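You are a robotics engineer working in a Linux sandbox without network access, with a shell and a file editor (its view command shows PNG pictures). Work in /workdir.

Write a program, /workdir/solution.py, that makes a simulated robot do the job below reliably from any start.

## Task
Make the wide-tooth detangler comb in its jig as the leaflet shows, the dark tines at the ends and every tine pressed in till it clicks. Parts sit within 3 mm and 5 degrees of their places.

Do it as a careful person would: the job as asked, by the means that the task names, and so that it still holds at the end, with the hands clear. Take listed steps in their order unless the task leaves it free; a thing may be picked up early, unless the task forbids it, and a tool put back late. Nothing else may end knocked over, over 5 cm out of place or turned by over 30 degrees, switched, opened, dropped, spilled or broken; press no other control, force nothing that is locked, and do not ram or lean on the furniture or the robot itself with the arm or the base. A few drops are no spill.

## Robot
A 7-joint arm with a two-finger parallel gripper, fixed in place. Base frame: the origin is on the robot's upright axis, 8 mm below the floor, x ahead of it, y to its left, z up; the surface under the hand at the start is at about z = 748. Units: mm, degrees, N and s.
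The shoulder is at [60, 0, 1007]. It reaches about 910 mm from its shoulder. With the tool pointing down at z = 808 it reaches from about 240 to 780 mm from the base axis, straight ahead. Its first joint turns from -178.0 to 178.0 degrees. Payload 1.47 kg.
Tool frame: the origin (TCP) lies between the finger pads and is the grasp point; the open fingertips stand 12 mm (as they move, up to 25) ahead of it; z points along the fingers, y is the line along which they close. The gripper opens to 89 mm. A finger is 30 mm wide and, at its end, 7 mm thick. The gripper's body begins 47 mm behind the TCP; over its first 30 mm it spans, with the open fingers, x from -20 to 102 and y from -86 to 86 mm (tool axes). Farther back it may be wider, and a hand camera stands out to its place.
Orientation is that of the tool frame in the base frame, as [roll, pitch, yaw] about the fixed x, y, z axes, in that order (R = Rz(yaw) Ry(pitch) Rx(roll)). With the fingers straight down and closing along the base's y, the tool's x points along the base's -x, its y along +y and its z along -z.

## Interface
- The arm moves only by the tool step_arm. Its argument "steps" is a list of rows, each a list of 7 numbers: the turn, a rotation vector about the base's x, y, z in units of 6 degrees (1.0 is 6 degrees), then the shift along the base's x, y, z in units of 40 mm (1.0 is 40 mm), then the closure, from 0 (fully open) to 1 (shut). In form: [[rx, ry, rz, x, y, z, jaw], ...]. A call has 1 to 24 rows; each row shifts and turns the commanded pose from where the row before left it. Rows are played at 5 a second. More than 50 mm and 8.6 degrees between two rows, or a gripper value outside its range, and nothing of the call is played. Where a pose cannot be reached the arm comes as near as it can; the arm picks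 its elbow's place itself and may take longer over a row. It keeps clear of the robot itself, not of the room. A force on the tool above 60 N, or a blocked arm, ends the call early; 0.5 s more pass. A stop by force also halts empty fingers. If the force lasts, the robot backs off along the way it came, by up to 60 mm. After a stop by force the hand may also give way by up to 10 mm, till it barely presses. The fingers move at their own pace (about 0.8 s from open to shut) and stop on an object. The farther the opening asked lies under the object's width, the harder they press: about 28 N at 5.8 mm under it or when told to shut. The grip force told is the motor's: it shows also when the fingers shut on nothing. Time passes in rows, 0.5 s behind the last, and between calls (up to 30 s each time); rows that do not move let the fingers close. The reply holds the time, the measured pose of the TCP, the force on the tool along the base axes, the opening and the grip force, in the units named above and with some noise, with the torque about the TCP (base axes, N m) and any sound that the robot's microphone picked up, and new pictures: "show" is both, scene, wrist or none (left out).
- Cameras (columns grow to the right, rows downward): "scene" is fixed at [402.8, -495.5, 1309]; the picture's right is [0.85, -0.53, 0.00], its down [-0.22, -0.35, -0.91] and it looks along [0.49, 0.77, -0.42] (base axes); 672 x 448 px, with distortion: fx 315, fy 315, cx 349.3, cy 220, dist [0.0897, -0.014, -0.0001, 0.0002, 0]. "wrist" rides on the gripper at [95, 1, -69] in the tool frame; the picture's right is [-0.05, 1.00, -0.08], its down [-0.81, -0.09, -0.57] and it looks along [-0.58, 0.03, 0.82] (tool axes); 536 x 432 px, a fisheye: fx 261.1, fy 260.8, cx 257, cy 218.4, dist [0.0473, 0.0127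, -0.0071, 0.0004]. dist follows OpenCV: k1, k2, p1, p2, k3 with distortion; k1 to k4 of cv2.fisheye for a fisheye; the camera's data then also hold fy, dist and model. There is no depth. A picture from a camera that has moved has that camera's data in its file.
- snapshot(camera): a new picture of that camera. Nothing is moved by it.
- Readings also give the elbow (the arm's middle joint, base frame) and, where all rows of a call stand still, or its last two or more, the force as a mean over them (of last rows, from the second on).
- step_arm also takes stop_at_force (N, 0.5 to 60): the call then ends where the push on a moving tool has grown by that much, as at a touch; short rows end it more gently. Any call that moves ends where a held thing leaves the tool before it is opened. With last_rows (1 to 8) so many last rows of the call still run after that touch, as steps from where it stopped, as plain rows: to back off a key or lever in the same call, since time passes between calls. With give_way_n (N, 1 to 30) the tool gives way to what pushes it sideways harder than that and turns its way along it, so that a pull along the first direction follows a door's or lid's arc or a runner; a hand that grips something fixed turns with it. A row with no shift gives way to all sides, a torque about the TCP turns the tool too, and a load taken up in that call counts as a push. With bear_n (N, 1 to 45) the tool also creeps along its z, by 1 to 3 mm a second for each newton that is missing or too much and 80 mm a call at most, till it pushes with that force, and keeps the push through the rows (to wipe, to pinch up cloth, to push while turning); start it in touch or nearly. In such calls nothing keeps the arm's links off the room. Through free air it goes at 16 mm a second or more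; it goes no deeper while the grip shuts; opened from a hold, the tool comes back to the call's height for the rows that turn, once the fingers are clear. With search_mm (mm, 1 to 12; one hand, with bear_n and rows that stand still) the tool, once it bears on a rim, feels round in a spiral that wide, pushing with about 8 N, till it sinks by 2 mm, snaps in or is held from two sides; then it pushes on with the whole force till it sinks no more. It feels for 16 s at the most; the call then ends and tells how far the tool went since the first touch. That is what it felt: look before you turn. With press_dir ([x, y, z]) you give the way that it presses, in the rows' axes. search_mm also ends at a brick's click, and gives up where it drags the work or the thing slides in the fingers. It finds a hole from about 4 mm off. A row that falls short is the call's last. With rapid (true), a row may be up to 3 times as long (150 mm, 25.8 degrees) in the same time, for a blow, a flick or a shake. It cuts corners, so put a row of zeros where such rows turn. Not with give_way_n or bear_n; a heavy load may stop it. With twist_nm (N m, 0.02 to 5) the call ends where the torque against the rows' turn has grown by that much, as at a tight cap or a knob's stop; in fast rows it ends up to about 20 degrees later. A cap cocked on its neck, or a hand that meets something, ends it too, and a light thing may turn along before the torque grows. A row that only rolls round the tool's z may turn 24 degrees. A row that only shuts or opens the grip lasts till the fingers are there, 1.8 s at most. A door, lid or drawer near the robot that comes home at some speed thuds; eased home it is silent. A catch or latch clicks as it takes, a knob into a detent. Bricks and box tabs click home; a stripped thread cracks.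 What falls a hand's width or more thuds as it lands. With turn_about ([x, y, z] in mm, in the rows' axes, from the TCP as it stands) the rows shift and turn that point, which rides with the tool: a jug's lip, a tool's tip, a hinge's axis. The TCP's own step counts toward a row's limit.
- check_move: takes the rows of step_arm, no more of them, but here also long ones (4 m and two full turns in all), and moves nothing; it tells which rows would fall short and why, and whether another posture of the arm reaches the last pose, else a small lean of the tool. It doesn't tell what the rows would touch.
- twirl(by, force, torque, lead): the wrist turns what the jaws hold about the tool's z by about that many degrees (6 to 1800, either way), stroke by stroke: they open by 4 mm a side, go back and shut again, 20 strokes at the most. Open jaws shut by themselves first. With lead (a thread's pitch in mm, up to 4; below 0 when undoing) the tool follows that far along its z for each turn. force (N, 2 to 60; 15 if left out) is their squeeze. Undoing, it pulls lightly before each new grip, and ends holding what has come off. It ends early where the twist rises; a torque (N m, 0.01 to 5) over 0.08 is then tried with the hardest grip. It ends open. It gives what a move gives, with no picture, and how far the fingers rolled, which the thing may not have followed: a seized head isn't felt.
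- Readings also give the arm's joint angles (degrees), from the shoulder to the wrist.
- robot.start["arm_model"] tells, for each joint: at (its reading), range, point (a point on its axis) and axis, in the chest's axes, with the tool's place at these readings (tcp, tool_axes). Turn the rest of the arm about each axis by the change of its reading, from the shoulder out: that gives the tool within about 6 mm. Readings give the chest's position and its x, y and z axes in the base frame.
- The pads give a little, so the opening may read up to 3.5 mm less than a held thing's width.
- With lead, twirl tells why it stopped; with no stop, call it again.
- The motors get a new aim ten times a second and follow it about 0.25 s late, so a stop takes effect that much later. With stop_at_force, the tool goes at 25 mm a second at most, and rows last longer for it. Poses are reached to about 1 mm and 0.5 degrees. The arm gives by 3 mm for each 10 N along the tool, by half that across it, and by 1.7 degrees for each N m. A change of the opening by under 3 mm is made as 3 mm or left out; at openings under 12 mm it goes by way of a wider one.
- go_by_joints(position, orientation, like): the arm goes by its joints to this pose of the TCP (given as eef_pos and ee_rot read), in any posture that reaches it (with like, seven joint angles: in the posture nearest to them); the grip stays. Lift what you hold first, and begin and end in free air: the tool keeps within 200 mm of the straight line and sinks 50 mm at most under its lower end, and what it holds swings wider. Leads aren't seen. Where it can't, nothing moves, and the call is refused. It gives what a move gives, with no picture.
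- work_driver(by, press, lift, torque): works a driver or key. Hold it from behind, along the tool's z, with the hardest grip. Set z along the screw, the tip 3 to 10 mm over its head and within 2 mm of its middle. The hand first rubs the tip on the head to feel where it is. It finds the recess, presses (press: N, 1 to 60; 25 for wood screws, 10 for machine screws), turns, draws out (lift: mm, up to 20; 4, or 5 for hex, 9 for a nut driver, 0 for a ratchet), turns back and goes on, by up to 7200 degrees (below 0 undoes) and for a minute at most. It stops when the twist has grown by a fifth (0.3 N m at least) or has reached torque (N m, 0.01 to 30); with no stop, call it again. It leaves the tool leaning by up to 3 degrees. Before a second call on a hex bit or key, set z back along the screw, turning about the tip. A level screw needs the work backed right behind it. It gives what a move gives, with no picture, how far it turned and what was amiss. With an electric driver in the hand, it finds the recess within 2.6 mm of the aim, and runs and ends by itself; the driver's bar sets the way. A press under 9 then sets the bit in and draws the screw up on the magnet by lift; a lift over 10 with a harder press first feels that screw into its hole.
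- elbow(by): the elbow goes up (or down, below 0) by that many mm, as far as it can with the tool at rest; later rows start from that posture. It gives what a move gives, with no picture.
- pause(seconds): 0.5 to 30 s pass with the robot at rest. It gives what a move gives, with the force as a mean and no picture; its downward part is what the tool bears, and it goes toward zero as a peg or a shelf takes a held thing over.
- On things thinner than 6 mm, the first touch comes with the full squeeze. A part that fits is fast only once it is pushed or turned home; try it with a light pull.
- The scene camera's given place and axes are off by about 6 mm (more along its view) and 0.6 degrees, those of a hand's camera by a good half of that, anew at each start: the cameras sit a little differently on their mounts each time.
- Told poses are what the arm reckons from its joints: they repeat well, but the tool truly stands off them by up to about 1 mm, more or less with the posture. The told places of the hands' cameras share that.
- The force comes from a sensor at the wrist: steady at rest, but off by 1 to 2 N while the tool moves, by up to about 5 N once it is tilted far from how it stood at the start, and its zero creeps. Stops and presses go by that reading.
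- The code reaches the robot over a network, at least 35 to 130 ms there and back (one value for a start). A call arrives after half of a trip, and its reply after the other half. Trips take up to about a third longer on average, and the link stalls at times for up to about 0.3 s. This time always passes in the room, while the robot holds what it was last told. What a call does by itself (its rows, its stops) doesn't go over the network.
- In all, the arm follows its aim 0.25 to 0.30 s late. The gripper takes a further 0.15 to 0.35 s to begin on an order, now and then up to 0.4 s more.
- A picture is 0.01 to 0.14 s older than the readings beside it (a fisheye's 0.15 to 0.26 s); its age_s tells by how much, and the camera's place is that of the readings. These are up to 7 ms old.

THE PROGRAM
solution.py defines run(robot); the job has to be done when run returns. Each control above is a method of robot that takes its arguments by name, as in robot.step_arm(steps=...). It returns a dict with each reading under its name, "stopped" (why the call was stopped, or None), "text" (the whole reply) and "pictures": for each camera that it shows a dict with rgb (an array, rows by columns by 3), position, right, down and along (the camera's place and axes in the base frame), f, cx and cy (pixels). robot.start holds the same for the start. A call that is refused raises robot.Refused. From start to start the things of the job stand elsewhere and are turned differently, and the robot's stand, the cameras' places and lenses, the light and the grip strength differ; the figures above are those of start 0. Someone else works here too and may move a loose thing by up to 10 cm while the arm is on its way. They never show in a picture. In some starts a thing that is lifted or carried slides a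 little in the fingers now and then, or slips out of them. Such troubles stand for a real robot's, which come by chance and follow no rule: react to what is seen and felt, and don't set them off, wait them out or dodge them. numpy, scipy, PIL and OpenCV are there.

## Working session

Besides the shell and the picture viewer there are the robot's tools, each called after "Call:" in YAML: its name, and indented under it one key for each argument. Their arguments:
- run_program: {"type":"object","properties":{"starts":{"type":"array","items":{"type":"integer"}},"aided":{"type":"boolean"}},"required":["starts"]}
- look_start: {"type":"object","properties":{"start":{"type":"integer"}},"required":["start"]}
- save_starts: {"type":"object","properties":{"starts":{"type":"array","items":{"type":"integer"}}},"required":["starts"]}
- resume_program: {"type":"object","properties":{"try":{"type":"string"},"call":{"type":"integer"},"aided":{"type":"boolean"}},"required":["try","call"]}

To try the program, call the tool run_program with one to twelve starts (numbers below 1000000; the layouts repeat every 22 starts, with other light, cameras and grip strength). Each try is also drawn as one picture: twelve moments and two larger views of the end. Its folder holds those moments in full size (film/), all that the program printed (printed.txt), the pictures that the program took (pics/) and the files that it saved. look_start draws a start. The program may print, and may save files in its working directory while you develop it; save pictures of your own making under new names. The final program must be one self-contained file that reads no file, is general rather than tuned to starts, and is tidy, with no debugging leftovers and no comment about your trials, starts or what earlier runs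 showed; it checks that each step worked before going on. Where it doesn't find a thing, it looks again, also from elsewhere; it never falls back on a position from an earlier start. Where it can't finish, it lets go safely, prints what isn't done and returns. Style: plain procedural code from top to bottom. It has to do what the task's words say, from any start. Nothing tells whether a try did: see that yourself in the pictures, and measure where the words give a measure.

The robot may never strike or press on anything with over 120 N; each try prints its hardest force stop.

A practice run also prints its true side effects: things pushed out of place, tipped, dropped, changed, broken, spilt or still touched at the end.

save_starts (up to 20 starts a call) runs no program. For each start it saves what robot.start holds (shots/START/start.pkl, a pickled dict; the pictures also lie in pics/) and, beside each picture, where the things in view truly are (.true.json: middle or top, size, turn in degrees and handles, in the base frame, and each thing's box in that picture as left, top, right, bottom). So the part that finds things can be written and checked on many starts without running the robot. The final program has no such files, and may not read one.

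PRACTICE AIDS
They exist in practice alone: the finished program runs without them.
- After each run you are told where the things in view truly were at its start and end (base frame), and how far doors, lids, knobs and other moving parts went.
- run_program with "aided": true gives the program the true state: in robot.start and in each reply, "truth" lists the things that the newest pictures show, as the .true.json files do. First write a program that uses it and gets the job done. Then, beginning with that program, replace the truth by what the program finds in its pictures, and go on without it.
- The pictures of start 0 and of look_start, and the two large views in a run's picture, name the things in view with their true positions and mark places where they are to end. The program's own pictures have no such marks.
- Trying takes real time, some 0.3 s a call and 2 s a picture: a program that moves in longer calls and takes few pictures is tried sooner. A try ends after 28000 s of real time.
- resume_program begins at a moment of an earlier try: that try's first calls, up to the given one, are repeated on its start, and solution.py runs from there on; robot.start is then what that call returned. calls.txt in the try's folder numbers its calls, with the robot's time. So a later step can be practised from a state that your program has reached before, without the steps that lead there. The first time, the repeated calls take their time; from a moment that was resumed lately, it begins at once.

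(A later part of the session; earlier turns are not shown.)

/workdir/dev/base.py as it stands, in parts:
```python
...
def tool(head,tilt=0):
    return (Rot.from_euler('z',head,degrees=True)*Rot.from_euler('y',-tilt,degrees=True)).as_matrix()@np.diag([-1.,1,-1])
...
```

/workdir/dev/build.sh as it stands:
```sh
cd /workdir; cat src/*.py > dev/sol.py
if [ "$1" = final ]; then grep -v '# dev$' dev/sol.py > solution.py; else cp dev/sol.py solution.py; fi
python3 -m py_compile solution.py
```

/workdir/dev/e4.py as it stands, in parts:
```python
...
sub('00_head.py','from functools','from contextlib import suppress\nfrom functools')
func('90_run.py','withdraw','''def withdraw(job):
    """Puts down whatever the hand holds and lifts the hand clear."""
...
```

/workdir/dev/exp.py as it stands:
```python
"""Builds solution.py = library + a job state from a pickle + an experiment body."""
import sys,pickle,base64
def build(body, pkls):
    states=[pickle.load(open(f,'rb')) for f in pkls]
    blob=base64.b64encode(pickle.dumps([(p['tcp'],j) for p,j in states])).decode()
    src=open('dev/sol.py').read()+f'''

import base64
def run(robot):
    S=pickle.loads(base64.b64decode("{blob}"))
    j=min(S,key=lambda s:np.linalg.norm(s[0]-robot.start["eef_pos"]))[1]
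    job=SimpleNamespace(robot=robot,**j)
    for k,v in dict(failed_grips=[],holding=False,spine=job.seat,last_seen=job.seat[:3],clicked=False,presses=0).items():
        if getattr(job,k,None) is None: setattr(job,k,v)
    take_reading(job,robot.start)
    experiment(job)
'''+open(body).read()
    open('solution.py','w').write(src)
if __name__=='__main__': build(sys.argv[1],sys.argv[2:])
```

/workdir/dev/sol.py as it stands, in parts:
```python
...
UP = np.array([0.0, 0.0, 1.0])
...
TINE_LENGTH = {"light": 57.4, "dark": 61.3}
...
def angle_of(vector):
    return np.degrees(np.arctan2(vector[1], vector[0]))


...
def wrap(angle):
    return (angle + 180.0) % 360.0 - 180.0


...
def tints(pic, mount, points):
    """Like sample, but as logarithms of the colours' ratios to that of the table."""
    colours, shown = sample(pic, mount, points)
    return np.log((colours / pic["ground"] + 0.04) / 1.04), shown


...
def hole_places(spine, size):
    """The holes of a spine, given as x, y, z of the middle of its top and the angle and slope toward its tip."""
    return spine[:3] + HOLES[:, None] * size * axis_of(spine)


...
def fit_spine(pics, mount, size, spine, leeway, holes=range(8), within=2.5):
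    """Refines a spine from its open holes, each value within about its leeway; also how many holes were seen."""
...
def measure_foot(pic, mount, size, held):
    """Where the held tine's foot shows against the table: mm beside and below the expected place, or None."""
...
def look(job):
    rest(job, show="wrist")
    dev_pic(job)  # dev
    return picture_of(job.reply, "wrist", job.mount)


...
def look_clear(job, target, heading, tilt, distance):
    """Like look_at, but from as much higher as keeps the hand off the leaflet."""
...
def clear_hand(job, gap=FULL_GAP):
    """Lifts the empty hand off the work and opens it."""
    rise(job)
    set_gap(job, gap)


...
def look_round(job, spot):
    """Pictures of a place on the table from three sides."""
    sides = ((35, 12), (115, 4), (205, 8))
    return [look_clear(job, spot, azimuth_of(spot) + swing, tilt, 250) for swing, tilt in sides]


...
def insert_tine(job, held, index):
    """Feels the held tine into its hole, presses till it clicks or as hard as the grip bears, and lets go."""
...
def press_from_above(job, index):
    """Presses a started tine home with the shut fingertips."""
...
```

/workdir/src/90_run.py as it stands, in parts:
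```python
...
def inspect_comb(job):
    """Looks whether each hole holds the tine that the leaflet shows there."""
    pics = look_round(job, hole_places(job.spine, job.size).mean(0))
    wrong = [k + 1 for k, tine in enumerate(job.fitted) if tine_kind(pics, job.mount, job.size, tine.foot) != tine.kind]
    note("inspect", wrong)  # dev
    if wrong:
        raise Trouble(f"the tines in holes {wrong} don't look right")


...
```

View /workdir/dev/m_insp.png

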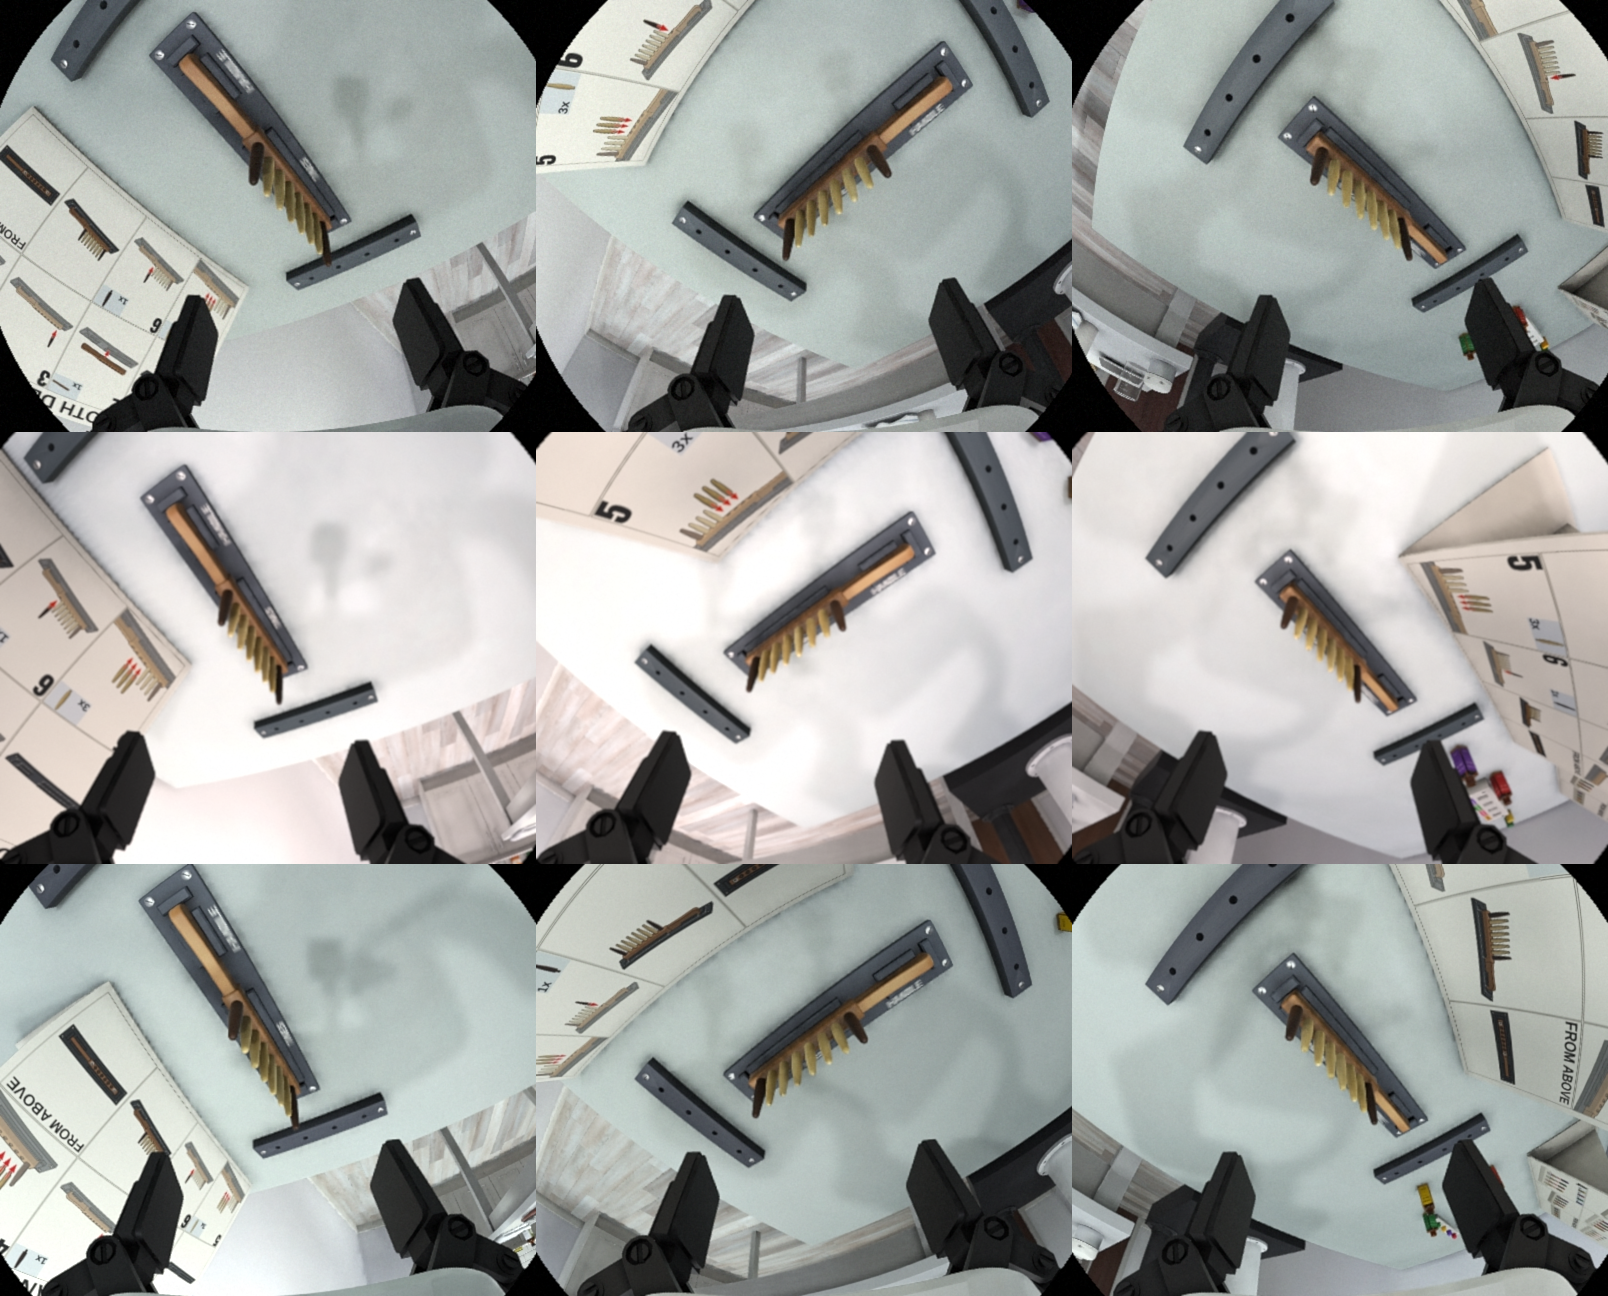

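```bash
cd /workdir && cat > dev/t_insp.py <<'E'
import sys,re,glob,pickle,os
os.chdir('/tmp'); exec(open('/workdir/dev/sol.py').read()); os.chdir('/workdir')
R=[]
for f in sorted(glob.glob('runs/%s*/log.txt'%sys.argv[1])):
    if 'inspect' not in open(f).read(): continue
    d=os.path.dirname(f)
    fs=sorted(glob.glob(d+'/p*.pkl'),key=lambda f:int(f.split('/p')[-1][:-4]))[-int(sys.argv[2]):]
    for fn in fs:
        pic,j=pickle.load(open(fn,'rb')); job=SimpleNamespace(**j)
        if len(job.fitted)<8: continue
        for k,t in enumerate(job.fitted):
            if not hasattr(t,'foot'): continue
            pts=(t.foot+UP*job.size*np.arange(18.,48,3)[:,None])[None]
            tint,sh=tints(pic,job.mount,pts); 
            if sh.sum()<3: continue
            r,g,b=tint[sh].T
            ang=abs(wrap(2*(angle_of(t.foot-pic['position'])-job.fixture[3])))/2
            R.append((t.kind=='dark',ang,np.median(r-b),np.median(r-g)/np.median(r-b),np.median(g)))
R=np.array(R)
for dark in (1,0):
    for lo,hi in ((0,15),(15,25),(25,35),(35,45),(45,60),(60,91)):
        S=R[(R[:,0]==dark)&(R[:,1]>=lo)&(R[:,1]<hi)]
        if len(S): print('dark' if dark else 'light',lo,hi,len(S),*[np.percentile(S[:,c],[0,10,50,90,100]) for c in (2,3,4)])
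E
python3 dev/t_insp.py 0 3
```

```text
dark 15 25 33 [0.22 0.37 0.49 0.65 0.74] [0.22 0.39 0.5  0.66 0.74] [-2.29 -1.98 -1.83 -1.58 -1.29]
dark 25 35 67 [0.22 0.28 0.37 0.45 0.52] [0.48 0.55 0.64 0.76 0.84] [-2.14 -2.01 -1.79 -1.57 -1.38]
dark 35 45 29 [0.24 0.28 0.35 0.4  0.42] [0.62 0.63 0.69 0.78 0.87] [-1.86 -1.79 -1.64 -1.53 -1.39]
dark 45 60 31 [0.21 0.27 0.32 0.43 0.47] [0.58 0.66 0.73 0.81 0.87] [-1.8  -1.75 -1.54 -1.35 -1.3 ]
dark 60 91 74 [0.21 0.28 0.4  0.45 0.52] [0.56 0.62 0.69 0.79 0.88] [-1.72 -1.56 -1.42 -1.27 -1.2 ]
light 15 25 34 [0.42 0.49 0.57 0.65 0.68] [0.27 0.3  0.36 0.41 0.45] [-1.22 -1.03 -0.88 -0.67 -0.6 ]
light 25 35 184 [0.4  0.48 0.56 0.64 0.73] [0.27 0.3  0.35 0.42 0.48] [-1.12 -0.98 -0.7  -0.4  -0.17]
light 35 45 226 [0.37 0.44 0.53 0.62 0.68] [0.28 0.3  0.35 0.41 0.45] [-1.19 -0.74 -0.48 -0.27 -0.02]
light 45 60 186 [0.38 0.44 0.51 0.6  0.71] [0.27 0.3  0.35 0.4  0.44] [-0.94 -0.57 -0.36 -0.16  0.04]
light 60 91 72 [0.36 0.44 0.5  0.57 0.64] [0.28 0.3  0.35 0.41 0.43] [-0.62 -0.53 -0.34 -0.19 -0.03]
```

```bash
cd /workdir && ls runs/046_start124/pics | grep png | tr '\n' ' '; ls runs/046_start124/film
```

```text
000_scene.png 000_wrist.png 005_wrist.png 007_wrist.png 011_wrist.png 014_wrist.png 016_wrist.png 019_wrist.png 021_wrist.png 024_wrist.png 028_wrist.png 033_wrist.png 039_wrist.png 045_wrist.png 061_wrist.png 078_wrist.png 083_wrist.png 087_wrist.png 092_wrist.png 098_wrist.png 101_wrist.png 115_wrist.png 119_wrist.png 121_wrist.png 125_wrist.png 127_wrist.png 144_wrist.png 185_wrist.png 335_wrist.png 405_wrist.png 473_wrist.png 601_wrist.png 603_wrist.png 606_wrist.png 608_wrist.png 610_wrist.png 613_wrist.png 615_wrist.png 645_wrist.png 717_wrist.png 782_wrist.png 857_wrist.png 882_wrist.png 885_wrist.png 887_wrist.png 00_0s.png
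01_41s.png
02_75s.png
03_112s.png
04_159s.png
05_221s.png
06_337s.png
07_467s.png
08_608s.png
09_714s.png
10_835s.png
11_936s.png
```

```bash
cd /workdir && python3 - <<'E'
import sys; sys.path.insert(0,'dev'); from ed import *
sub('90_run.py','''    """Looks whether each hole holds the tine that the leaflet shows there."""
    pics = look_round(job, hole_places(job.spine, job.size).mean(0))
''','''    """Looks whether each hole holds the right tine; from across the row, where no tine hides another."""
    middle = hole_places(job.spine, job.size).mean(0)
    pics = [look_clear(job, middle, job.fixture[3] + swing, 8, 250) for swing in (75, 105)]
''')
import cv2,glob,numpy as np
T=[]
for n in (473,601,603,606,608,610,613,615,645):
    im=cv2.imread(f'runs/046_start124/pics/{n}_wrist.png'); cv2.putText(im,str(n),(5,20),0,0.6,(0,0,255),2); T.append(im)
cv2.imwrite('dev/m_124.png',np.vstack([np.hstack(T[i:i+3]) for i in (0,3,6)]))
E
sh dev/build.sh
```

```text
(no output)
```

View /workdir/dev/m_124.png

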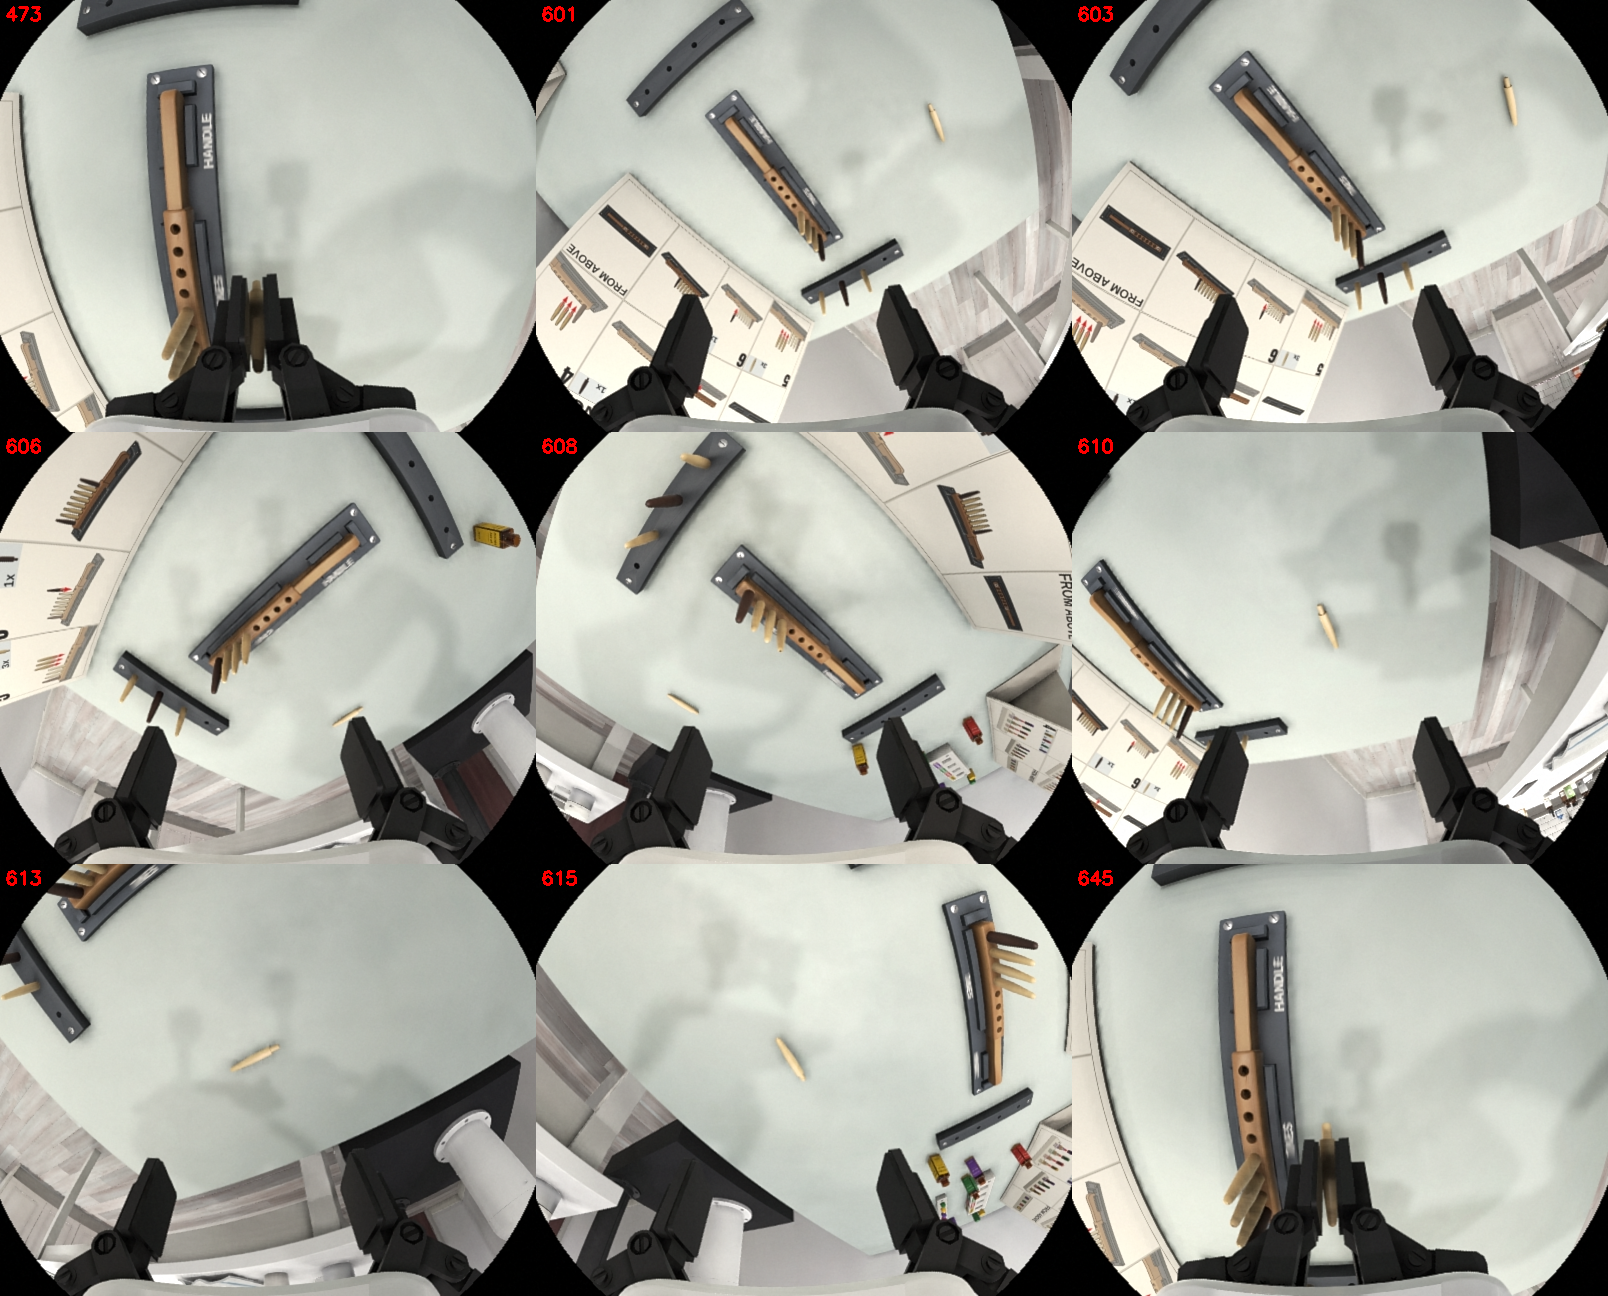

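Call:
run_program:
  starts: [124,121,126,129]
  aided: true

```text
start 124: the program ran to its end; ended at 889 s after 716 calls; force stops 0; side effects: none; picture: runs/047_start124/film.png
truly, at the start (base frame, mm): comb spine middle [448.0, 251.0, 747.0], turned -54.0 degrees; end tine middle [627.0, 393.0, 773.0], turned -91.0 degrees; comb tine middle [544.0, 394.0, 771.0], turned -91.0 degrees; comb tine middle [585.0, 394.0, 771.0], turned -91.0 degrees; comb tine middle [668.0, 393.0, 771.0], turned -91.0 degrees; comb tine middle [581.0, -6.0, 771.0], turned -91.0 degrees; comb tine middle [623.0, -7.0, 771.0], turned -91.0 degrees; comb tine middle [664.0, -7.0, 771.0], turned -91.0 degrees; end tine middle [540.0, -6.0, 773.0], turned -91.0 degrees; jojoba roller bottle middle [498.0, -61.0, 766.0], turned -110.0 degrees; lavender roller bottle middle [574.0, -138.0, 766.0], turned -73.0 degrees; rosemary roller bottle middle [567.0, -215.0, 766.0], turned -149.0 degrees; green roller ball middle [499.0, -291.0, 752.0], turned -91.0 degrees; yellow roller ball middle [499.0, -334.0, 752.0], turned -91.0 degrees; rosehip roller bottle middle [698.0, -190.0, 766.0], turned -114.0 degrees
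truly, at the end (base frame, mm): comb spine middle [604.0, 194.0, 755.0], turned -91.0 degrees; end tine middle [604.0, 182.0, 786.0], turned -88.0 degrees; comb tine middle [604.0, 226.0, 784.0], turned -15.0 degrees; comb tine middle [604.0, 211.0, 785.0], turned -15.0 degrees; comb tine middle [603.0, 196.0, 784.0], turned 137.0 degrees; comb tine middle [604.0, 270.0, 785.0], turned -74.0 degrees; comb tine middle [604.0, 255.0, 784.0], turned -74.0 degrees; comb tine middle [604.0, 240.0, 784.0], turned -74.0 degrees; end tine middle [605.0, 284.0, 786.0], turned -45.0 degrees; comb leaflet middle [850.0, 267.0, 872.0], turned -84.0 degrees; jojoba roller bottle middle [498.0, -61.0, 766.0], turned -110.0 degrees; lavender roller bottle middle [574.0, -138.0, 766.0], turned -73.0 degrees
tine 2: the part slipped out of the fingers
tine 3: the part slipped out of the fingers
tine 7: the part slipped out of the fingers
done: the spine is in its jig and all eight tines have clicked in

start 121: the program ran to its end; ended at 570 s after 431 calls; force stops 0; side effects: none; picture: runs/047_start121/film.png
truly, at the start (base frame, mm): comb spine middle [711.0, 181.0, 751.0], turned 84.0 degrees; end tine middle [637.0, 399.0, 779.0], turned -91.0 degrees; comb tine middle [547.0, 401.0, 777.0], turned -91.0 degrees; comb tine middle [592.0, 400.0, 777.0], turned -91.0 degrees; comb tine middle [682.0, 398.0, 777.0], turned -91.0 degrees; comb tine middle [538.0, 1.0, 777.0], turned -91.0 degrees; comb tine middle [628.0, -1.0, 777.0], turned -91.0 degrees; comb tine middle [583.0, 0.0, 777.0], turned -91.0 degrees; end tine middle [673.0, -2.0, 779.0], turned -91.0 degrees; rosemary roller bottle middle [492.0, -212.0, 770.0], turned -65.0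 degrees; jojoba roller bottle middle [557.0, -164.0, 770.0], turned -72.0 degrees; green roller ball middle [499.0, -281.0, 756.0], turned -91.0 degrees; yellow roller ball middle [498.0, -325.0, 756.0], turned -91.0 degrees; rosehip roller bottle middle [622.0, -208.0, 770.0], turned -63.0 degrees; lavender roller bottle middle [609.0, -56.0, 770.0], turned -136.0 degrees
truly, at the end (base frame, mm): comb spine middle [609.0, 199.0, 760.0], turned -91.0 degrees; end tine middle [609.0, 186.0, 793.0], turned -102.0 degrees; comb tine middle [610.0, 218.0, 791.0], turned -91.0 degrees; comb tine middle [610.0, 234.0, 791.0], turned -91.0 degrees; comb tine middle [610.0, 202.0, 791.0], turned -1.0 degrees; comb tine middle [611.0, 282.0, 791.0], turned -51.0 degrees; comb tine middle [611.0, 250.0, 791.0], turned -92.0 degrees; comb tine middle [611.0, 266.0, 791.0], turned -42.0 degrees; end tine middle [612.0, 298.0, 793.0], turned -132.0 degrees; comb leaflet middle [873.0, 175.0, 864.0], turned -90.0 degrees; lavender roller bottle middle [609.0, -56.0, 770.0], turned -136.0 degrees
truly, parts that move: dial turns from 0 (shut) to 355 (open) degrees: 0 at the start, 0 to 0 on the way, 0 at the end
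spine: it didn't sink into the jig
done: the spine is in its jig and all eight tines have clicked in

start 126: the program ran to its end; ended at 648 s after 562 calls; force stops 2, the hardest at 60 N; side effects: none; picture: runs/047_start126/film.png
truly, at the start (base frame, mm): comb spine middle [397.0, 140.0, 743.0], turned 159.0 degrees; end tine middle [549.0, -39.0, 768.0], turned -95.0 degrees; comb tine middle [586.0, 359.0, 766.0], turned -95.0 degrees; comb tine middle [625.0, 356.0, 766.0], turned -95.0 degrees; comb tine middle [587.0, -43.0, 766.0], turned -95.0 degrees; comb tine middle [664.0, 352.0, 766.0], turned -95.0 degrees; comb tine middle [626.0, -46.0, 766.0], turned -95.0 degrees; comb tine middle [665.0, -50.0, 766.0], turned -95.0 degrees; end tine middle [702.0, 348.0, 768.0], turned -95.0 degrees; jojoba roller bottle middle [544.0, -147.0, 767.0], turned -116.0 degrees; rosemary roller bottle middle [488.0, -245.0, 767.0], turned -108.0 degrees; lavender roller bottle middle [624.0, -129.0, 767.0], turned -64.0 degrees; green roller ball middle [481.0, -309.0, 752.0], turned -95.0 degrees; rosehip roller bottle middle [640.0, -288.0, 767.0], turned -128.0 degrees; yellow roller ball middle [477.0, -359.0, 752.0], turned -95.0 degrees; comb leaflet middle [806.0, 0.0, 856.0], turned -93.0 degrees
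truly, at the end (base frame, mm): comb spine middle [625.0, 154.0, 751.0], turned -96.0 degrees; end tine middle [634.0, 240.0, 780.0], turned -50.0 degrees; comb tine middle [628.0, 184.0, 778.0], turned -17.0 degrees; comb tine middle [627.0, 171.0, 778.0], turned -17.0 degrees; comb tine middle [632.0, 226.0, 778.0], turned -48.0 degrees; comb tine middle [626.0, 157.0, 778.0], turned -18.0 degrees; comb tine middle [631.0, 212.0, 778.0], turned -48.0 degrees; comb tine middle [630.0, 198.0, 778.0], turned -95.0 degrees; end tine middle [623.0, 142.0, 780.0], turned -95.0 degrees; comb leaflet middle [806.0, 0.0, 856.0], turned -93.0 degrees; lavender roller bottle middle [624.0, -129.0, 767.0], turned -64.0 degrees; jojoba roller bottle middle [544.0, -147.0, 767.0], turned -116.0 degrees
done: the spine is in its jig and all eight tines have clicked in

start 129: the program ran to its end; ended at 799 s after 620 calls; force stops 0; side effects: none; picture: runs/047_start129/film.png
truly, at the start (base frame, mm): comb spine middle [481.0, 276.0, 743.0], turned 60.0 degrees; end tine middle [665.0, 68.0, 770.0], turned -89.0 degrees; comb tine middle [580.0, 66.0, 768.0], turned -89.0 degrees; comb tine middle [570.0, 466.0, 768.0], turned -89.0 degrees; comb tine middle [656.0, 468.0, 768.0], turned -89.0 degrees; comb tine middle [613.0, 467.0, 768.0], turned -89.0 degrees; comb tine middle [537.0, 65.0, 768.0], turned -89.0 degrees; comb tine middle [622.0, 67.0, 768.0], turned -89.0 degrees; end tine middle [527.0, 465.0, 770.0], turned -89.0 degrees; jojoba roller bottle middle [545.0, -39.0, 761.0], turned -100.0 degrees
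truly, at the end (base frame, mm): comb spine middle [596.0, 266.0, 751.0], turned -89.0 degrees; end tine middle [594.0, 361.0, 783.0], turned -129.0 degrees; comb tine middle [594.0, 330.0, 781.0], turned -46.0 degrees; comb tine middle [595.0, 299.0, 781.0], turned -169.0 degrees; comb tine middle [596.0, 269.0, 781.0], turned -98.0 degrees; comb tine middle [595.0, 284.0, 781.0], turned -41.0 degrees; comb tine middle [594.0, 345.0, 781.0], turned -44.0 degrees; comb tine middle [595.0, 315.0, 781.0], turned -89.0 degrees; end tine middle [596.0, 254.0, 783.0], turned -110.0 degrees; comb leaflet middle [816.0, 361.0, 858.0], turned -98.0 degrees; jojoba roller bottle middle [545.0, -39.0, 761.0], turned -100.0 degrees; lavender roller bottle middle [596.0, -72.0, 761.0], turned -88.0 degrees; rosehip roller bottle middle [673.0, -93.0, 761.0], turned -85.0 degrees
tine 6: the part slipped out of the fingers
tine 7: the part slipped out of the fingers
done: the spine is in its jig and all eight tines have clicked in
```

```bash
cd /workdir && python3 dev/t_insp.py 047 2; cat dev/prs.py | head -30; echo; sed -n '1,/RESULT spine/p' runs/047_start121/log.txt | grep "held spine\|spine down\|rubbed\|MISHAP\|spine off\|follow" | cut -c1-160; echo; grep "foot \[\|eased\|nudge\|RESULT\|holes\|MISHAP" runs/047_start124/log.txt | cut -c1-150
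```

```text
dark 45 60 8 [0.31 0.32 0.42 0.48 0.49] [0.52 0.54 0.57 0.74 0.78] [-1.83 -1.71 -1.6  -1.45 -1.45]
dark 60 91 8 [0.36 0.37 0.41 0.51 0.51] [0.56 0.56 0.6  0.71 0.72] [-1.7  -1.61 -1.54 -1.46 -1.38]
light 45 60 3 [0.56 0.57 0.59 0.63 0.64] [0.27 0.27 0.28 0.38 0.4 ] [-0.45 -0.45 -0.44 -0.35 -0.33]
light 60 91 45 [0.39 0.47 0.59 0.66 0.69] [0.24 0.26 0.28 0.39 0.41] [-0.57 -0.47 -0.34 -0.24 -0.09]
"""One line per press: (z,force) pairs and final xy."""
import sys,re
for f in sys.argv[1:]:
    print('==',f); cur=[]
    for l in open(f'runs/{f}/log.txt'):
        if '   press' in l:
            v=[list(map(float,x.split())) for x in re.findall(r'\[([^\]]*)\]',l)[1:3]]; cur.append(v+['snap' in l])
        elif '  eased' in l:
            t=[c for c in cur if c[1][2]>1.8] or cur
            print('  touch z %.1f xy %s | last-1 z %.1f F %.0f | end z %.1f F %.0f xy %s Fxy %s %s'%(t[0][0][2],t[0][0][:2],(cur*2)[-2][0][2],(cur*2)[-2][1][2],t[-1][0][2],t[-1][1][2],t[-1][0][:2],t[-1][1][:2],'SNAP' if cur[-1][2] else ''),end='\n'); cur=[]
        elif 'RESULT' in l: print(l.strip())

[22] follow 8.0 8 5.32
[27] follow 8.0 8 5.0
[32] follow 8.0 4 7.0
[32] held spine [-1.05 -0.03  1.98] [ 0.22 -0.33] -0.73 ('true', array([ 1.27,  0.15, -1.55]), 0, 84.0)
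[42] follow 8.0 4 7.0
[42] held spine [-0.28  0.11  0.26] [0.05 0.07] 0.05 ('true', array([ 1.28,  0.57, -2.11]), 1, -91.0)
[50] spine down [-0.22  0.15  9.42] [-0.3 -0.3 -0.1]
[51] spine rubbed [-1.19  0.31  4.28] [-0.9 -2.4  1.6]
[56] follow 7.98 4 7.0
[56] held spine [-0.55 -0.02  0.02] [-0.14 -0.29] -0.54 ('true', array([ 1.67,  0.76, -1.68]), 0, -91.0)
[64] spine down [-0.68  0.04  8.73] [-1.3 -1.5  2. ]
[65] spine rubbed [-1.67 -0.07  4.24] [-0.6 -2.5  2. ]
[70] follow 8.0 4 7.0
[70] held spine [ 0.33 -0.31  0.09] [ 0.08 -0.01] -0.24 ('true', array([ 1.32,  0.46, -2.11]), 1, -91.0)
[78] spine down [-1.37  0.32  4.44] [-0.4  0.   0.4]
[79] spine rubbed [-1.45  0.21  4.42] [ 0.3 -1.6  0.5]
[86] MISHAP it didn't sink into the jig [ 9. 50. 49.]
[92] follow 8.0 8 5.0
[96] follow 8.0 8 5.0
[101] follow 8.0 4 7.0
[101] held spine [-0.15  0.06  0.46] [ 0.18 -0.22] -0.42 ('true', array([ 0.17,  0.76, -1.01]), 0, -91.0)
[104] follow 8.0 4 6.39
[104] held spine [-0.47 -0.2  -0.14] [-0.14 -0.22] -0.24 ('true', array([ 0.59,  0.  , -1.01]), 1, -91.0)
[112] spine down [-0.91  0.1   6.23] [-0.5 -0.5 -0.5]
[113] spine rubbed [-0.74 -0.27  2.35] [-2.  -2.5  2.9]
[120] follow 8.0 8 6.0
[127] spine off [ 0.87 -0.13  0.51] [-0.04  0.13]

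[58] RESULT spine
[73] holes [ 0.96 -1.27  0.  ] 0.02 8 ('true', array([-0.03, -0.58, -9.09]), 0, -91.0)
[73] foot [-0.1  1.7] ('true', array([-0.74, -0.52, -0.78]), 20, -40.0) 20.0 [-8.86  0.   41.9 ]
[93]    eased [0.42 0.09 0.38] 0.48 11.75
[94] RESULT 0 0 [18.2, 38.9, 10.6, 92.0, -8.6, 49.9, 122.5]
[109] MISHAP the part slipped out of the fingers [71. 50. 79.]
[144]    eased [ 0.2  -0.13  0.87] 0.75 0.0
[188]    eased [1.12 0.67 2.68] 0.09 0.0
[193] holes [ 0.44 -0.52  0.  ] 0.03 7 ('true', array([-0.03, -0.58, -9.09]), 0, -91.0)
[193] foot [-0.35  1.55] ('true', array([-1.34, -0.75, -1.24]), 58, -30.0) 58.0 [ 6.48  0.   44.65]
[212]    eased [0.53 0.03 0.6 ] 0.13 5.04
[215] nudge [-1.01  1.5   0.45]
[238]    eased [0.05 0.17 0.15] -4.65 4.67
[238] RESULT 1 1 [11.5, 34.4, 17.3, 92.5, -11.3, 55.0, 122.6]
[253] MISHAP the part slipped out of the fingers [-69.  56.  79.]
[288]    eased [0.05 0.32 0.46] 0.55 0.0
[331]    eased [-0.5  -0.72  3.03] 0.19 0.0
[336] holes [ 0.29 -0.43  0.  ] 0.13 6 ('true', array([-1.03, -0.59, -9.09]), 0, -91.0)
[336] foot [-0.05  1.55] ('true', array([-1.04,  0.1 , -1.59]), 58, -29.0) 58.0 [ 6.86  0.   45.42]
[354]    eased [ 0.87 -0.02  1.73] 1.27 4.54
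[357] nudge [-0.89  1.28  0.1 ]
[380]    eased [0.19 0.6  0.85] -4.08 4.77
[380] RESULT 2 1 [5.2, 34.3, 23.5, 94.4, -16.2, 54.7, 125.3]
[396] holes [ 1.05 -0.58  0.  ] 0.07 5 ('true', array([-0.03, -0.58, -9.09]), 0, -91.0)
[396] foot [0.3 1.4] ('true', array([-0.35,  0.04, -0.07]), 21, -59.0) 20.0 [-7.74  0.   43.04]
[415]    eased [-0.04 -0.1   1.18] 2.42 7.45
[418] nudge [-1.55  1.76  0.12]
[441]    eased [-0.07  0.06  2.79] -4.09 5.04
[441] RESULT 3 0 [0.5, 34.0, 27.3, 96.1, -18.1, 54.3, 125.0]
[461] holes [ 0.98 -0.49  0.  ] 0.11 4 ('true', array([-0.03, -0.58, -9.09]), 0, -90.0)
[461] foot [0.5 1.1] ('true', array([ 0.38,  0.38, -1.4 ]), 20, -11.0) 20.0 [-9.51  0.   42.58]
[480]    eased [-0.2   0.9   0.91] 0.98 9.05
[483] nudge [-1.42  2.61  0.55]
[506]    eased [0.02 0.32 0.58] -4.19 4.96
[506] RESULT 4 0 [39.9, 31.9, -21.7, 97.6, 14.2, 53.5, 103.1]
[524] holes [ 0.57 -0.98  0.  ] 0.06 3 ('true', array([-1.04, -0.58, -9.09]), 0, -91.0)
[524] foot [0.05 0.2 ] ('true', array([ 0.76, -0.07, -1.15]), 20, -15.0) 20.0 [-8.32  0.   41.99]
[543]    eased [2.11 0.26 0.94] -0.22 11.34
[546] nudge [-3.27  0.74 -0.74]
[569]    eased [ 0.03 -0.09  1.03] -4.51 4.95
[569] RESULT 5 0 [45.1, 32.3, -29.1, 99.1, 18.9, 53.4, 98.6]
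[585] MISHAP the part slipped out of the fingers [130.  62.  79.]
[621]    eased [0.19 0.57 0.63] 0.39 0.0
[627] holes [ 1.43 -0.33  0.  ] -0.03 2 ('true', array([-0.03, -0.58, -9.09]), 0, -91.0)
[627] foot [0.2 1.4] ('true', array([-0.79, -0.18, -1.99]), 58, 178.0) 58.0 [ 6.61  0.   44.86]
[647]    eased [0.26 0.56 1.36] -0.91 6.83
[650] nudge [-0.77  1.43  0.07]
[673]    eased [0.12 0.05 0.75] -4.45 4.9
[673] RESULT 6 1 [43.5, 31.3, -28.6, 100.5, 18.3, 53.0, 97.4]
[689] holes [ 1.72 -0.08  0.  ] 0.0 1 ('true', array([-0.03, -0.58, -9.09]), 0, -91.0)
[689] foot [0.15 1.55] ('true', array([-0.69, -0.62, -0.4 ]), 20, -90.0) 20.0 [-8.79  0.   43.  ]
[708]    eased [ 1.02 -0.11  0.77] 1.82 10.74
[709] RESULT 7 0 [42.3, 35.0, -27.9, 103.0, 21.4, 47.3, 94.6]
```

```bash
cd /workdir && grep -n "tine_kind" src/*.py; grep -v '# dev$' src/60_survey.py | sed -n '/^def survey/,$p'; grep -v '# dev$' src/26_held.py; python3 - <<'E'
L=[l.split() for l in open('runs/046_start124/calls.txt') if l[0].isdigit()]
t=[float(l[1]) for l in L]
print(' '.join('%s:%.1f'%(L[i][0],t[i]-t[i-1]) for i in range(410,560)))
E
```

```text
src/24_parts.py:12:def tine_kind(pics, mount, size, foot, axis=UP):
src/60_survey.py:45:    tines = [SimpleNamespace(foot=foot, axis=UP, kind=tine_kind(pics, job.mount, job.size, foot)) for foot in feet]
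src/75_strays.py:37:                if tine is not None and tine_kind(pics, job.mount, job.size, tine.foot, tine.axis) == kind:
src/90_run.py:7:    wrong = [k + 1 for k, tine in enumerate(job.fitted) if tine_kind(pics, job.mount, job.size, tine.foot) != tine.kind]
def survey(job):
    """Measures the fixture and the camera's mounting from all sides, and sees which tine stands where."""
    fixture, pic = find_fixture(job)
    pics = [pic]
    job.mount, job.fixture, errors = fit_fixture(pics, job.mount, fixture)
    job.size = job.fixture[4]
    azimuth = azimuth_of(job.fixture[:3])
    for swing, tilt, along, distance in ((40, -15, 0, 280), (45, 15, 150, 260), (100, 0, 150, 240), (160, -10, 0, 260),
                                         (280, -10, 60, 250), (220, 15, -130, 280), (100, 0, -190, 250)):
        pics.append(look_at(job, at(job.fixture, along, 0, 0), azimuth + swing, tilt, distance))
        job.mount, job.fixture, errors = fit_fixture(pics, job.mount, job.fixture)
    if len(errors) < 16 or np.median(errors) > 0.8:
        raise Trouble("the jig couldn't be measured")
    job.fixture = facing_lettering(pics, job.mount, job.fixture)
    job.size = job.fixture[4]
    job.seat = np.array([*at(job.fixture, 0, 0, (JIG_FLOOR + SPINE_HEIGHT) * job.size), job.fixture[3], 0.0])
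    feet = np.array([at(job.fixture, end * RACK_ALONG, slot * job.size, (RACK_TOP - PEG_LENGTH) * job.size)
                     for end in (1, -1) for slot in RACK_SLOTS])
    tines = [SimpleNamespace(foot=foot, axis=UP, kind=tine_kind(pics, job.mount, job.size, foot)) for foot in feet]
    job.racked = [tine for tine in tines if tine.kind]
    standing = standing_things(pics, job.mount, job.fixture)
    job.standing = standing[np.linalg.norm((standing[:, None] - feet)[..., :2], axis=-1).min(1) > 18]
    job.slots, job.last_seen = feet, job.seat[:3]
    racks = [[end * RACK_ALONG, *RACK_BLOCK * job.size] for end in (1, -1)]
    job.blocks = np.vstack([JIG_BLOCKS * job.size, racks])
    job.leaflet = leaflet_edge(pics, job.mount, job.fixture)
    return pics


def measure_foot(pic, mount, size, held):
    """Where the held tine's foot shows against the table: mm beside and below the expected place, or None."""
    step, side = 0.15, np.array([0.0, 1.0, 0.0])
    below, beside = np.arange(-22, 22, step), np.arange(-33, 34) * step
    points = held.foot - below[:, None, None] * held.axis + beside[None, :, None] * side
    tint, _ = tints(pic, mount, pic["tcp"] + points @ pic["tool"].T)
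    table_like = np.exp(np.minimum(tint[..., 2] - tint[..., 0] if held.kind == "light" else tint[..., 2], 0))
    reach = round(1.5 / step)
    edge = np.r_[np.ones(reach), 0, -np.ones(reach)] / reach
    rise_at = np.convolve(table_like[:, abs(beside) < 1.3].mean(1), edge, "same")
    rise_at[:4 * reach] = rise_at[-2 * reach:] = 0
    end = rise_at.argmax()
    if rise_at[end] < 0.06:
        return None
    across = table_like[end - 3 * reach:end - reach].mean(0)
    centres = np.arange(-1.5, 1.5, 0.05)
    rim = np.linspace(0.1, 1.1, 6)
    contrast = sum(np.interp(centres[:, None] + sign * (PEG_RADIUS * size + rim), beside, across)
                   - np.interp(centres[:, None] + sign * (PEG_RADIUS * size - rim), beside, across) for sign in (-1, 1))
    return centres[contrast.sum(1).argmax()], below[end]


411:3.4 412:1.5 413:1.2 414:2.5 415:0.7 416:0.9 417:0.8 418:0.8 419:0.8 420:1.6 421:1.2 422:1.2 423:0.8 424:1.0 425:5.4 426:3.4 427:1.4 428:1.0 429:1.2 430:1.3 431:0.9 432:0.8 433:0.8 434:0.8 435:1.0 436:0.8 437:0.8 438:0.8 439:0.9 440:0.8 441:1.0 442:0.8 443:0.8 444:0.8 445:0.8 446:0.8 447:1.0 448:0.8 449:0.8 450:0.8 451:0.8 452:0.8 453:1.0 454:0.8 455:0.9 456:0.8 457:0.8 458:0.8 459:1.0 460:0.8 461:0.8 462:1.0 463:0.8 464:0.8 465:1.0 466:0.8 467:0.8 468:0.8 469:0.8 470:0.8 471:1.0 472:0.8 473:0.8 474:0.8 475:0.8 476:0.8 477:0.8 478:1.0 479:0.8 480:0.8 481:0.8 482:0.8 483:0.8 484:1.1 485:0.7 486:0.9 487:1.6 488:0.8 489:0.8 490:1.0 491:1.6 492:0.8 493:0.8 494:0.8 495:0.8 496:1.0 497:0.8 498:0.8 499:0.8 500:0.9 501:0.7 502:0.9 503:1.0 504:0.9 505:0.8 506:0.9 507:0.8 508:0.8 509:1.0 510:0.8 511:0.8 512:0.8 513:0.8 514:0.8 515:0.8 516:0.8 517:0.8 518:0.8 519:0.8 520:0.9 521:0.8 522:0.8 523:1.0 524:1.2 525:1.2 526:1.2 527:1.6 528:1.4 529:0.8 530:1.6 531:0.8 532:0.8 533:0.8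 534:0.8 535:0.8 536:1.1 537:0.9 538:0.8 539:0.8 540:0.8 541:0.8 542:0.8 543:0.8 544:0.8 545:0.8 546:0.9 547:1.0 548:1.2 549:2.0 550:1.6 551:1.6 552:1.0 553:1.0 554:1.0 555:0.8 556:2.8 557:1.1 558:3.2 559:1.0 560:4.9
```

```bash
cd /workdir && cat > dev/x_t5.py <<'E'
def experiment(job):
    index=4
    held=SimpleNamespace(kind='light',foot=np.array([-8.5,0,42.6]),axis=np.array([0,0,-1.0]),tilt=0.0)
    job.holding=job.reply['finger_gap']; job.jaw=1.0
    pic, leeway = look(job), np.array([1, 1, 0.01, 0.2, 0.01])
    job.spine, seen = fit_spine([pic], job.mount, job.size, job.seat, leeway, range(index, 8))
    sight = measure_foot(pic, job.mount, job.size, held)
    mid=job.tcp+job.tool@(held.foot+held.axis*TINE_LENGTH['light']*job.size/2)
    t=min([t for t in job.reply['truth'] if 'tine' in t['name']],key=lambda t:np.linalg.norm(t['centre']-mid))
    print(job.spine-job.seat,seen,sight,(t['centre']-mid)@job.tool,t,job.reply['finger_gap'])
    held.foot = held.foot + [0, sight[0], 0] - held.axis * (sight[1] - 1.5 if abs(sight[1] - 1.5) > 2 else 0)
    try:
        insert_tine(job, held, index)
        if not job.clicked: press_from_above(job,index)
    except Mishap as m: print(m)
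    clear_hand(job); look(job)
E
python3 dev/exp.py dev/x_t5.py runs/047_start124/p461.pkl; echo ok
```

```text
ok
```

Call:
resume_program:
  try: "046_start124"
  call: 427
  aided: true

```text
start 124: the program ran to its end; ended at 542 s after 48 calls; force stops 0; side effects: none; picture: runs/048_start124/film.png
truly, at the start (base frame, mm): comb spine middle [448.0, 251.0, 747.0], turned -54.0 degrees; end tine middle [627.0, 393.0, 773.0], turned -91.0 degrees; comb tine middle [544.0, 394.0, 771.0], turned -91.0 degrees; comb tine middle [585.0, 394.0, 771.0], turned -91.0 degrees; comb tine middle [668.0, 393.0, 771.0], turned -91.0 degrees; comb tine middle [581.0, -6.0, 771.0], turned -91.0 degrees; comb tine middle [623.0, -7.0, 771.0], turned -91.0 degrees; comb tine middle [664.0, -7.0, 771.0], turned -91.0 degrees; end tine middle [540.0, -6.0, 773.0], turned -91.0 degrees; jojoba roller bottle middle [498.0, -61.0, 766.0], turned -110.0 degrees; lavender roller bottle middle [574.0, -138.0, 766.0], turned -73.0 degrees; rosemary roller bottle middle [567.0, -215.0, 766.0], turned -149.0 degrees; green roller ball middle [499.0, -291.0, 752.0], turned -91.0 degrees; yellow roller ball middle [499.0, -334.0, 752.0], turned -91.0 degrees; rosehip roller bottle middle [698.0, -190.0, 766.0], turned -114.0 degrees
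truly, at the end (base frame, mm): comb spine middle [604.0, 193.0, 755.0], turned -91.0 degrees; end tine middle [627.0, 393.0, 773.0], turned -91.0 degrees; comb tine middle [604.0, 225.0, 784.0], turned -15.0 degrees; comb tine middle [585.0, 394.0, 771.0], turned -91.0 degrees; comb tine middle [668.0, 393.0, 771.0], turned -91.0 degrees; comb tine middle [605.0, 269.0, 784.0], turned -46.0 degrees; comb tine middle [605.0, 254.0, 785.0], turned -50.0 degrees; comb tine middle [605.0, 240.0, 784.0], turned -105.0 degrees; end tine middle [605.0, 284.0, 786.0], turned -46.0 degrees; comb leaflet middle [850.0, 267.0, 872.0], turned -84.0 degrees; jojoba roller bottle middle [498.0, -61.0, 766.0], turned -110.0 degrees; lavender roller bottle middle [574.0, -138.0, 766.0], turned -73.0 degrees; rosehip roller bottle middle [698.0, -190.0, 766.0], turned -114.0 degrees; rosemary roller bottle middle [567.0, -215.0, 766.0], turned -149.0 degrees
[0.35 0.37 0.   0.1  0.  ] 4 (0.35000000000000164, 0.799999999999784) [-0.14 -0.13  0.18] {'name': 'comb tine', 'centre': [555.0, 226.0, 799.0], 'size': [9.0, 9.0, 59.0], 'yaw': -12.0, 'tilt': 20, 'foot_top_z': [769.0, 828.0]} 8.6
```

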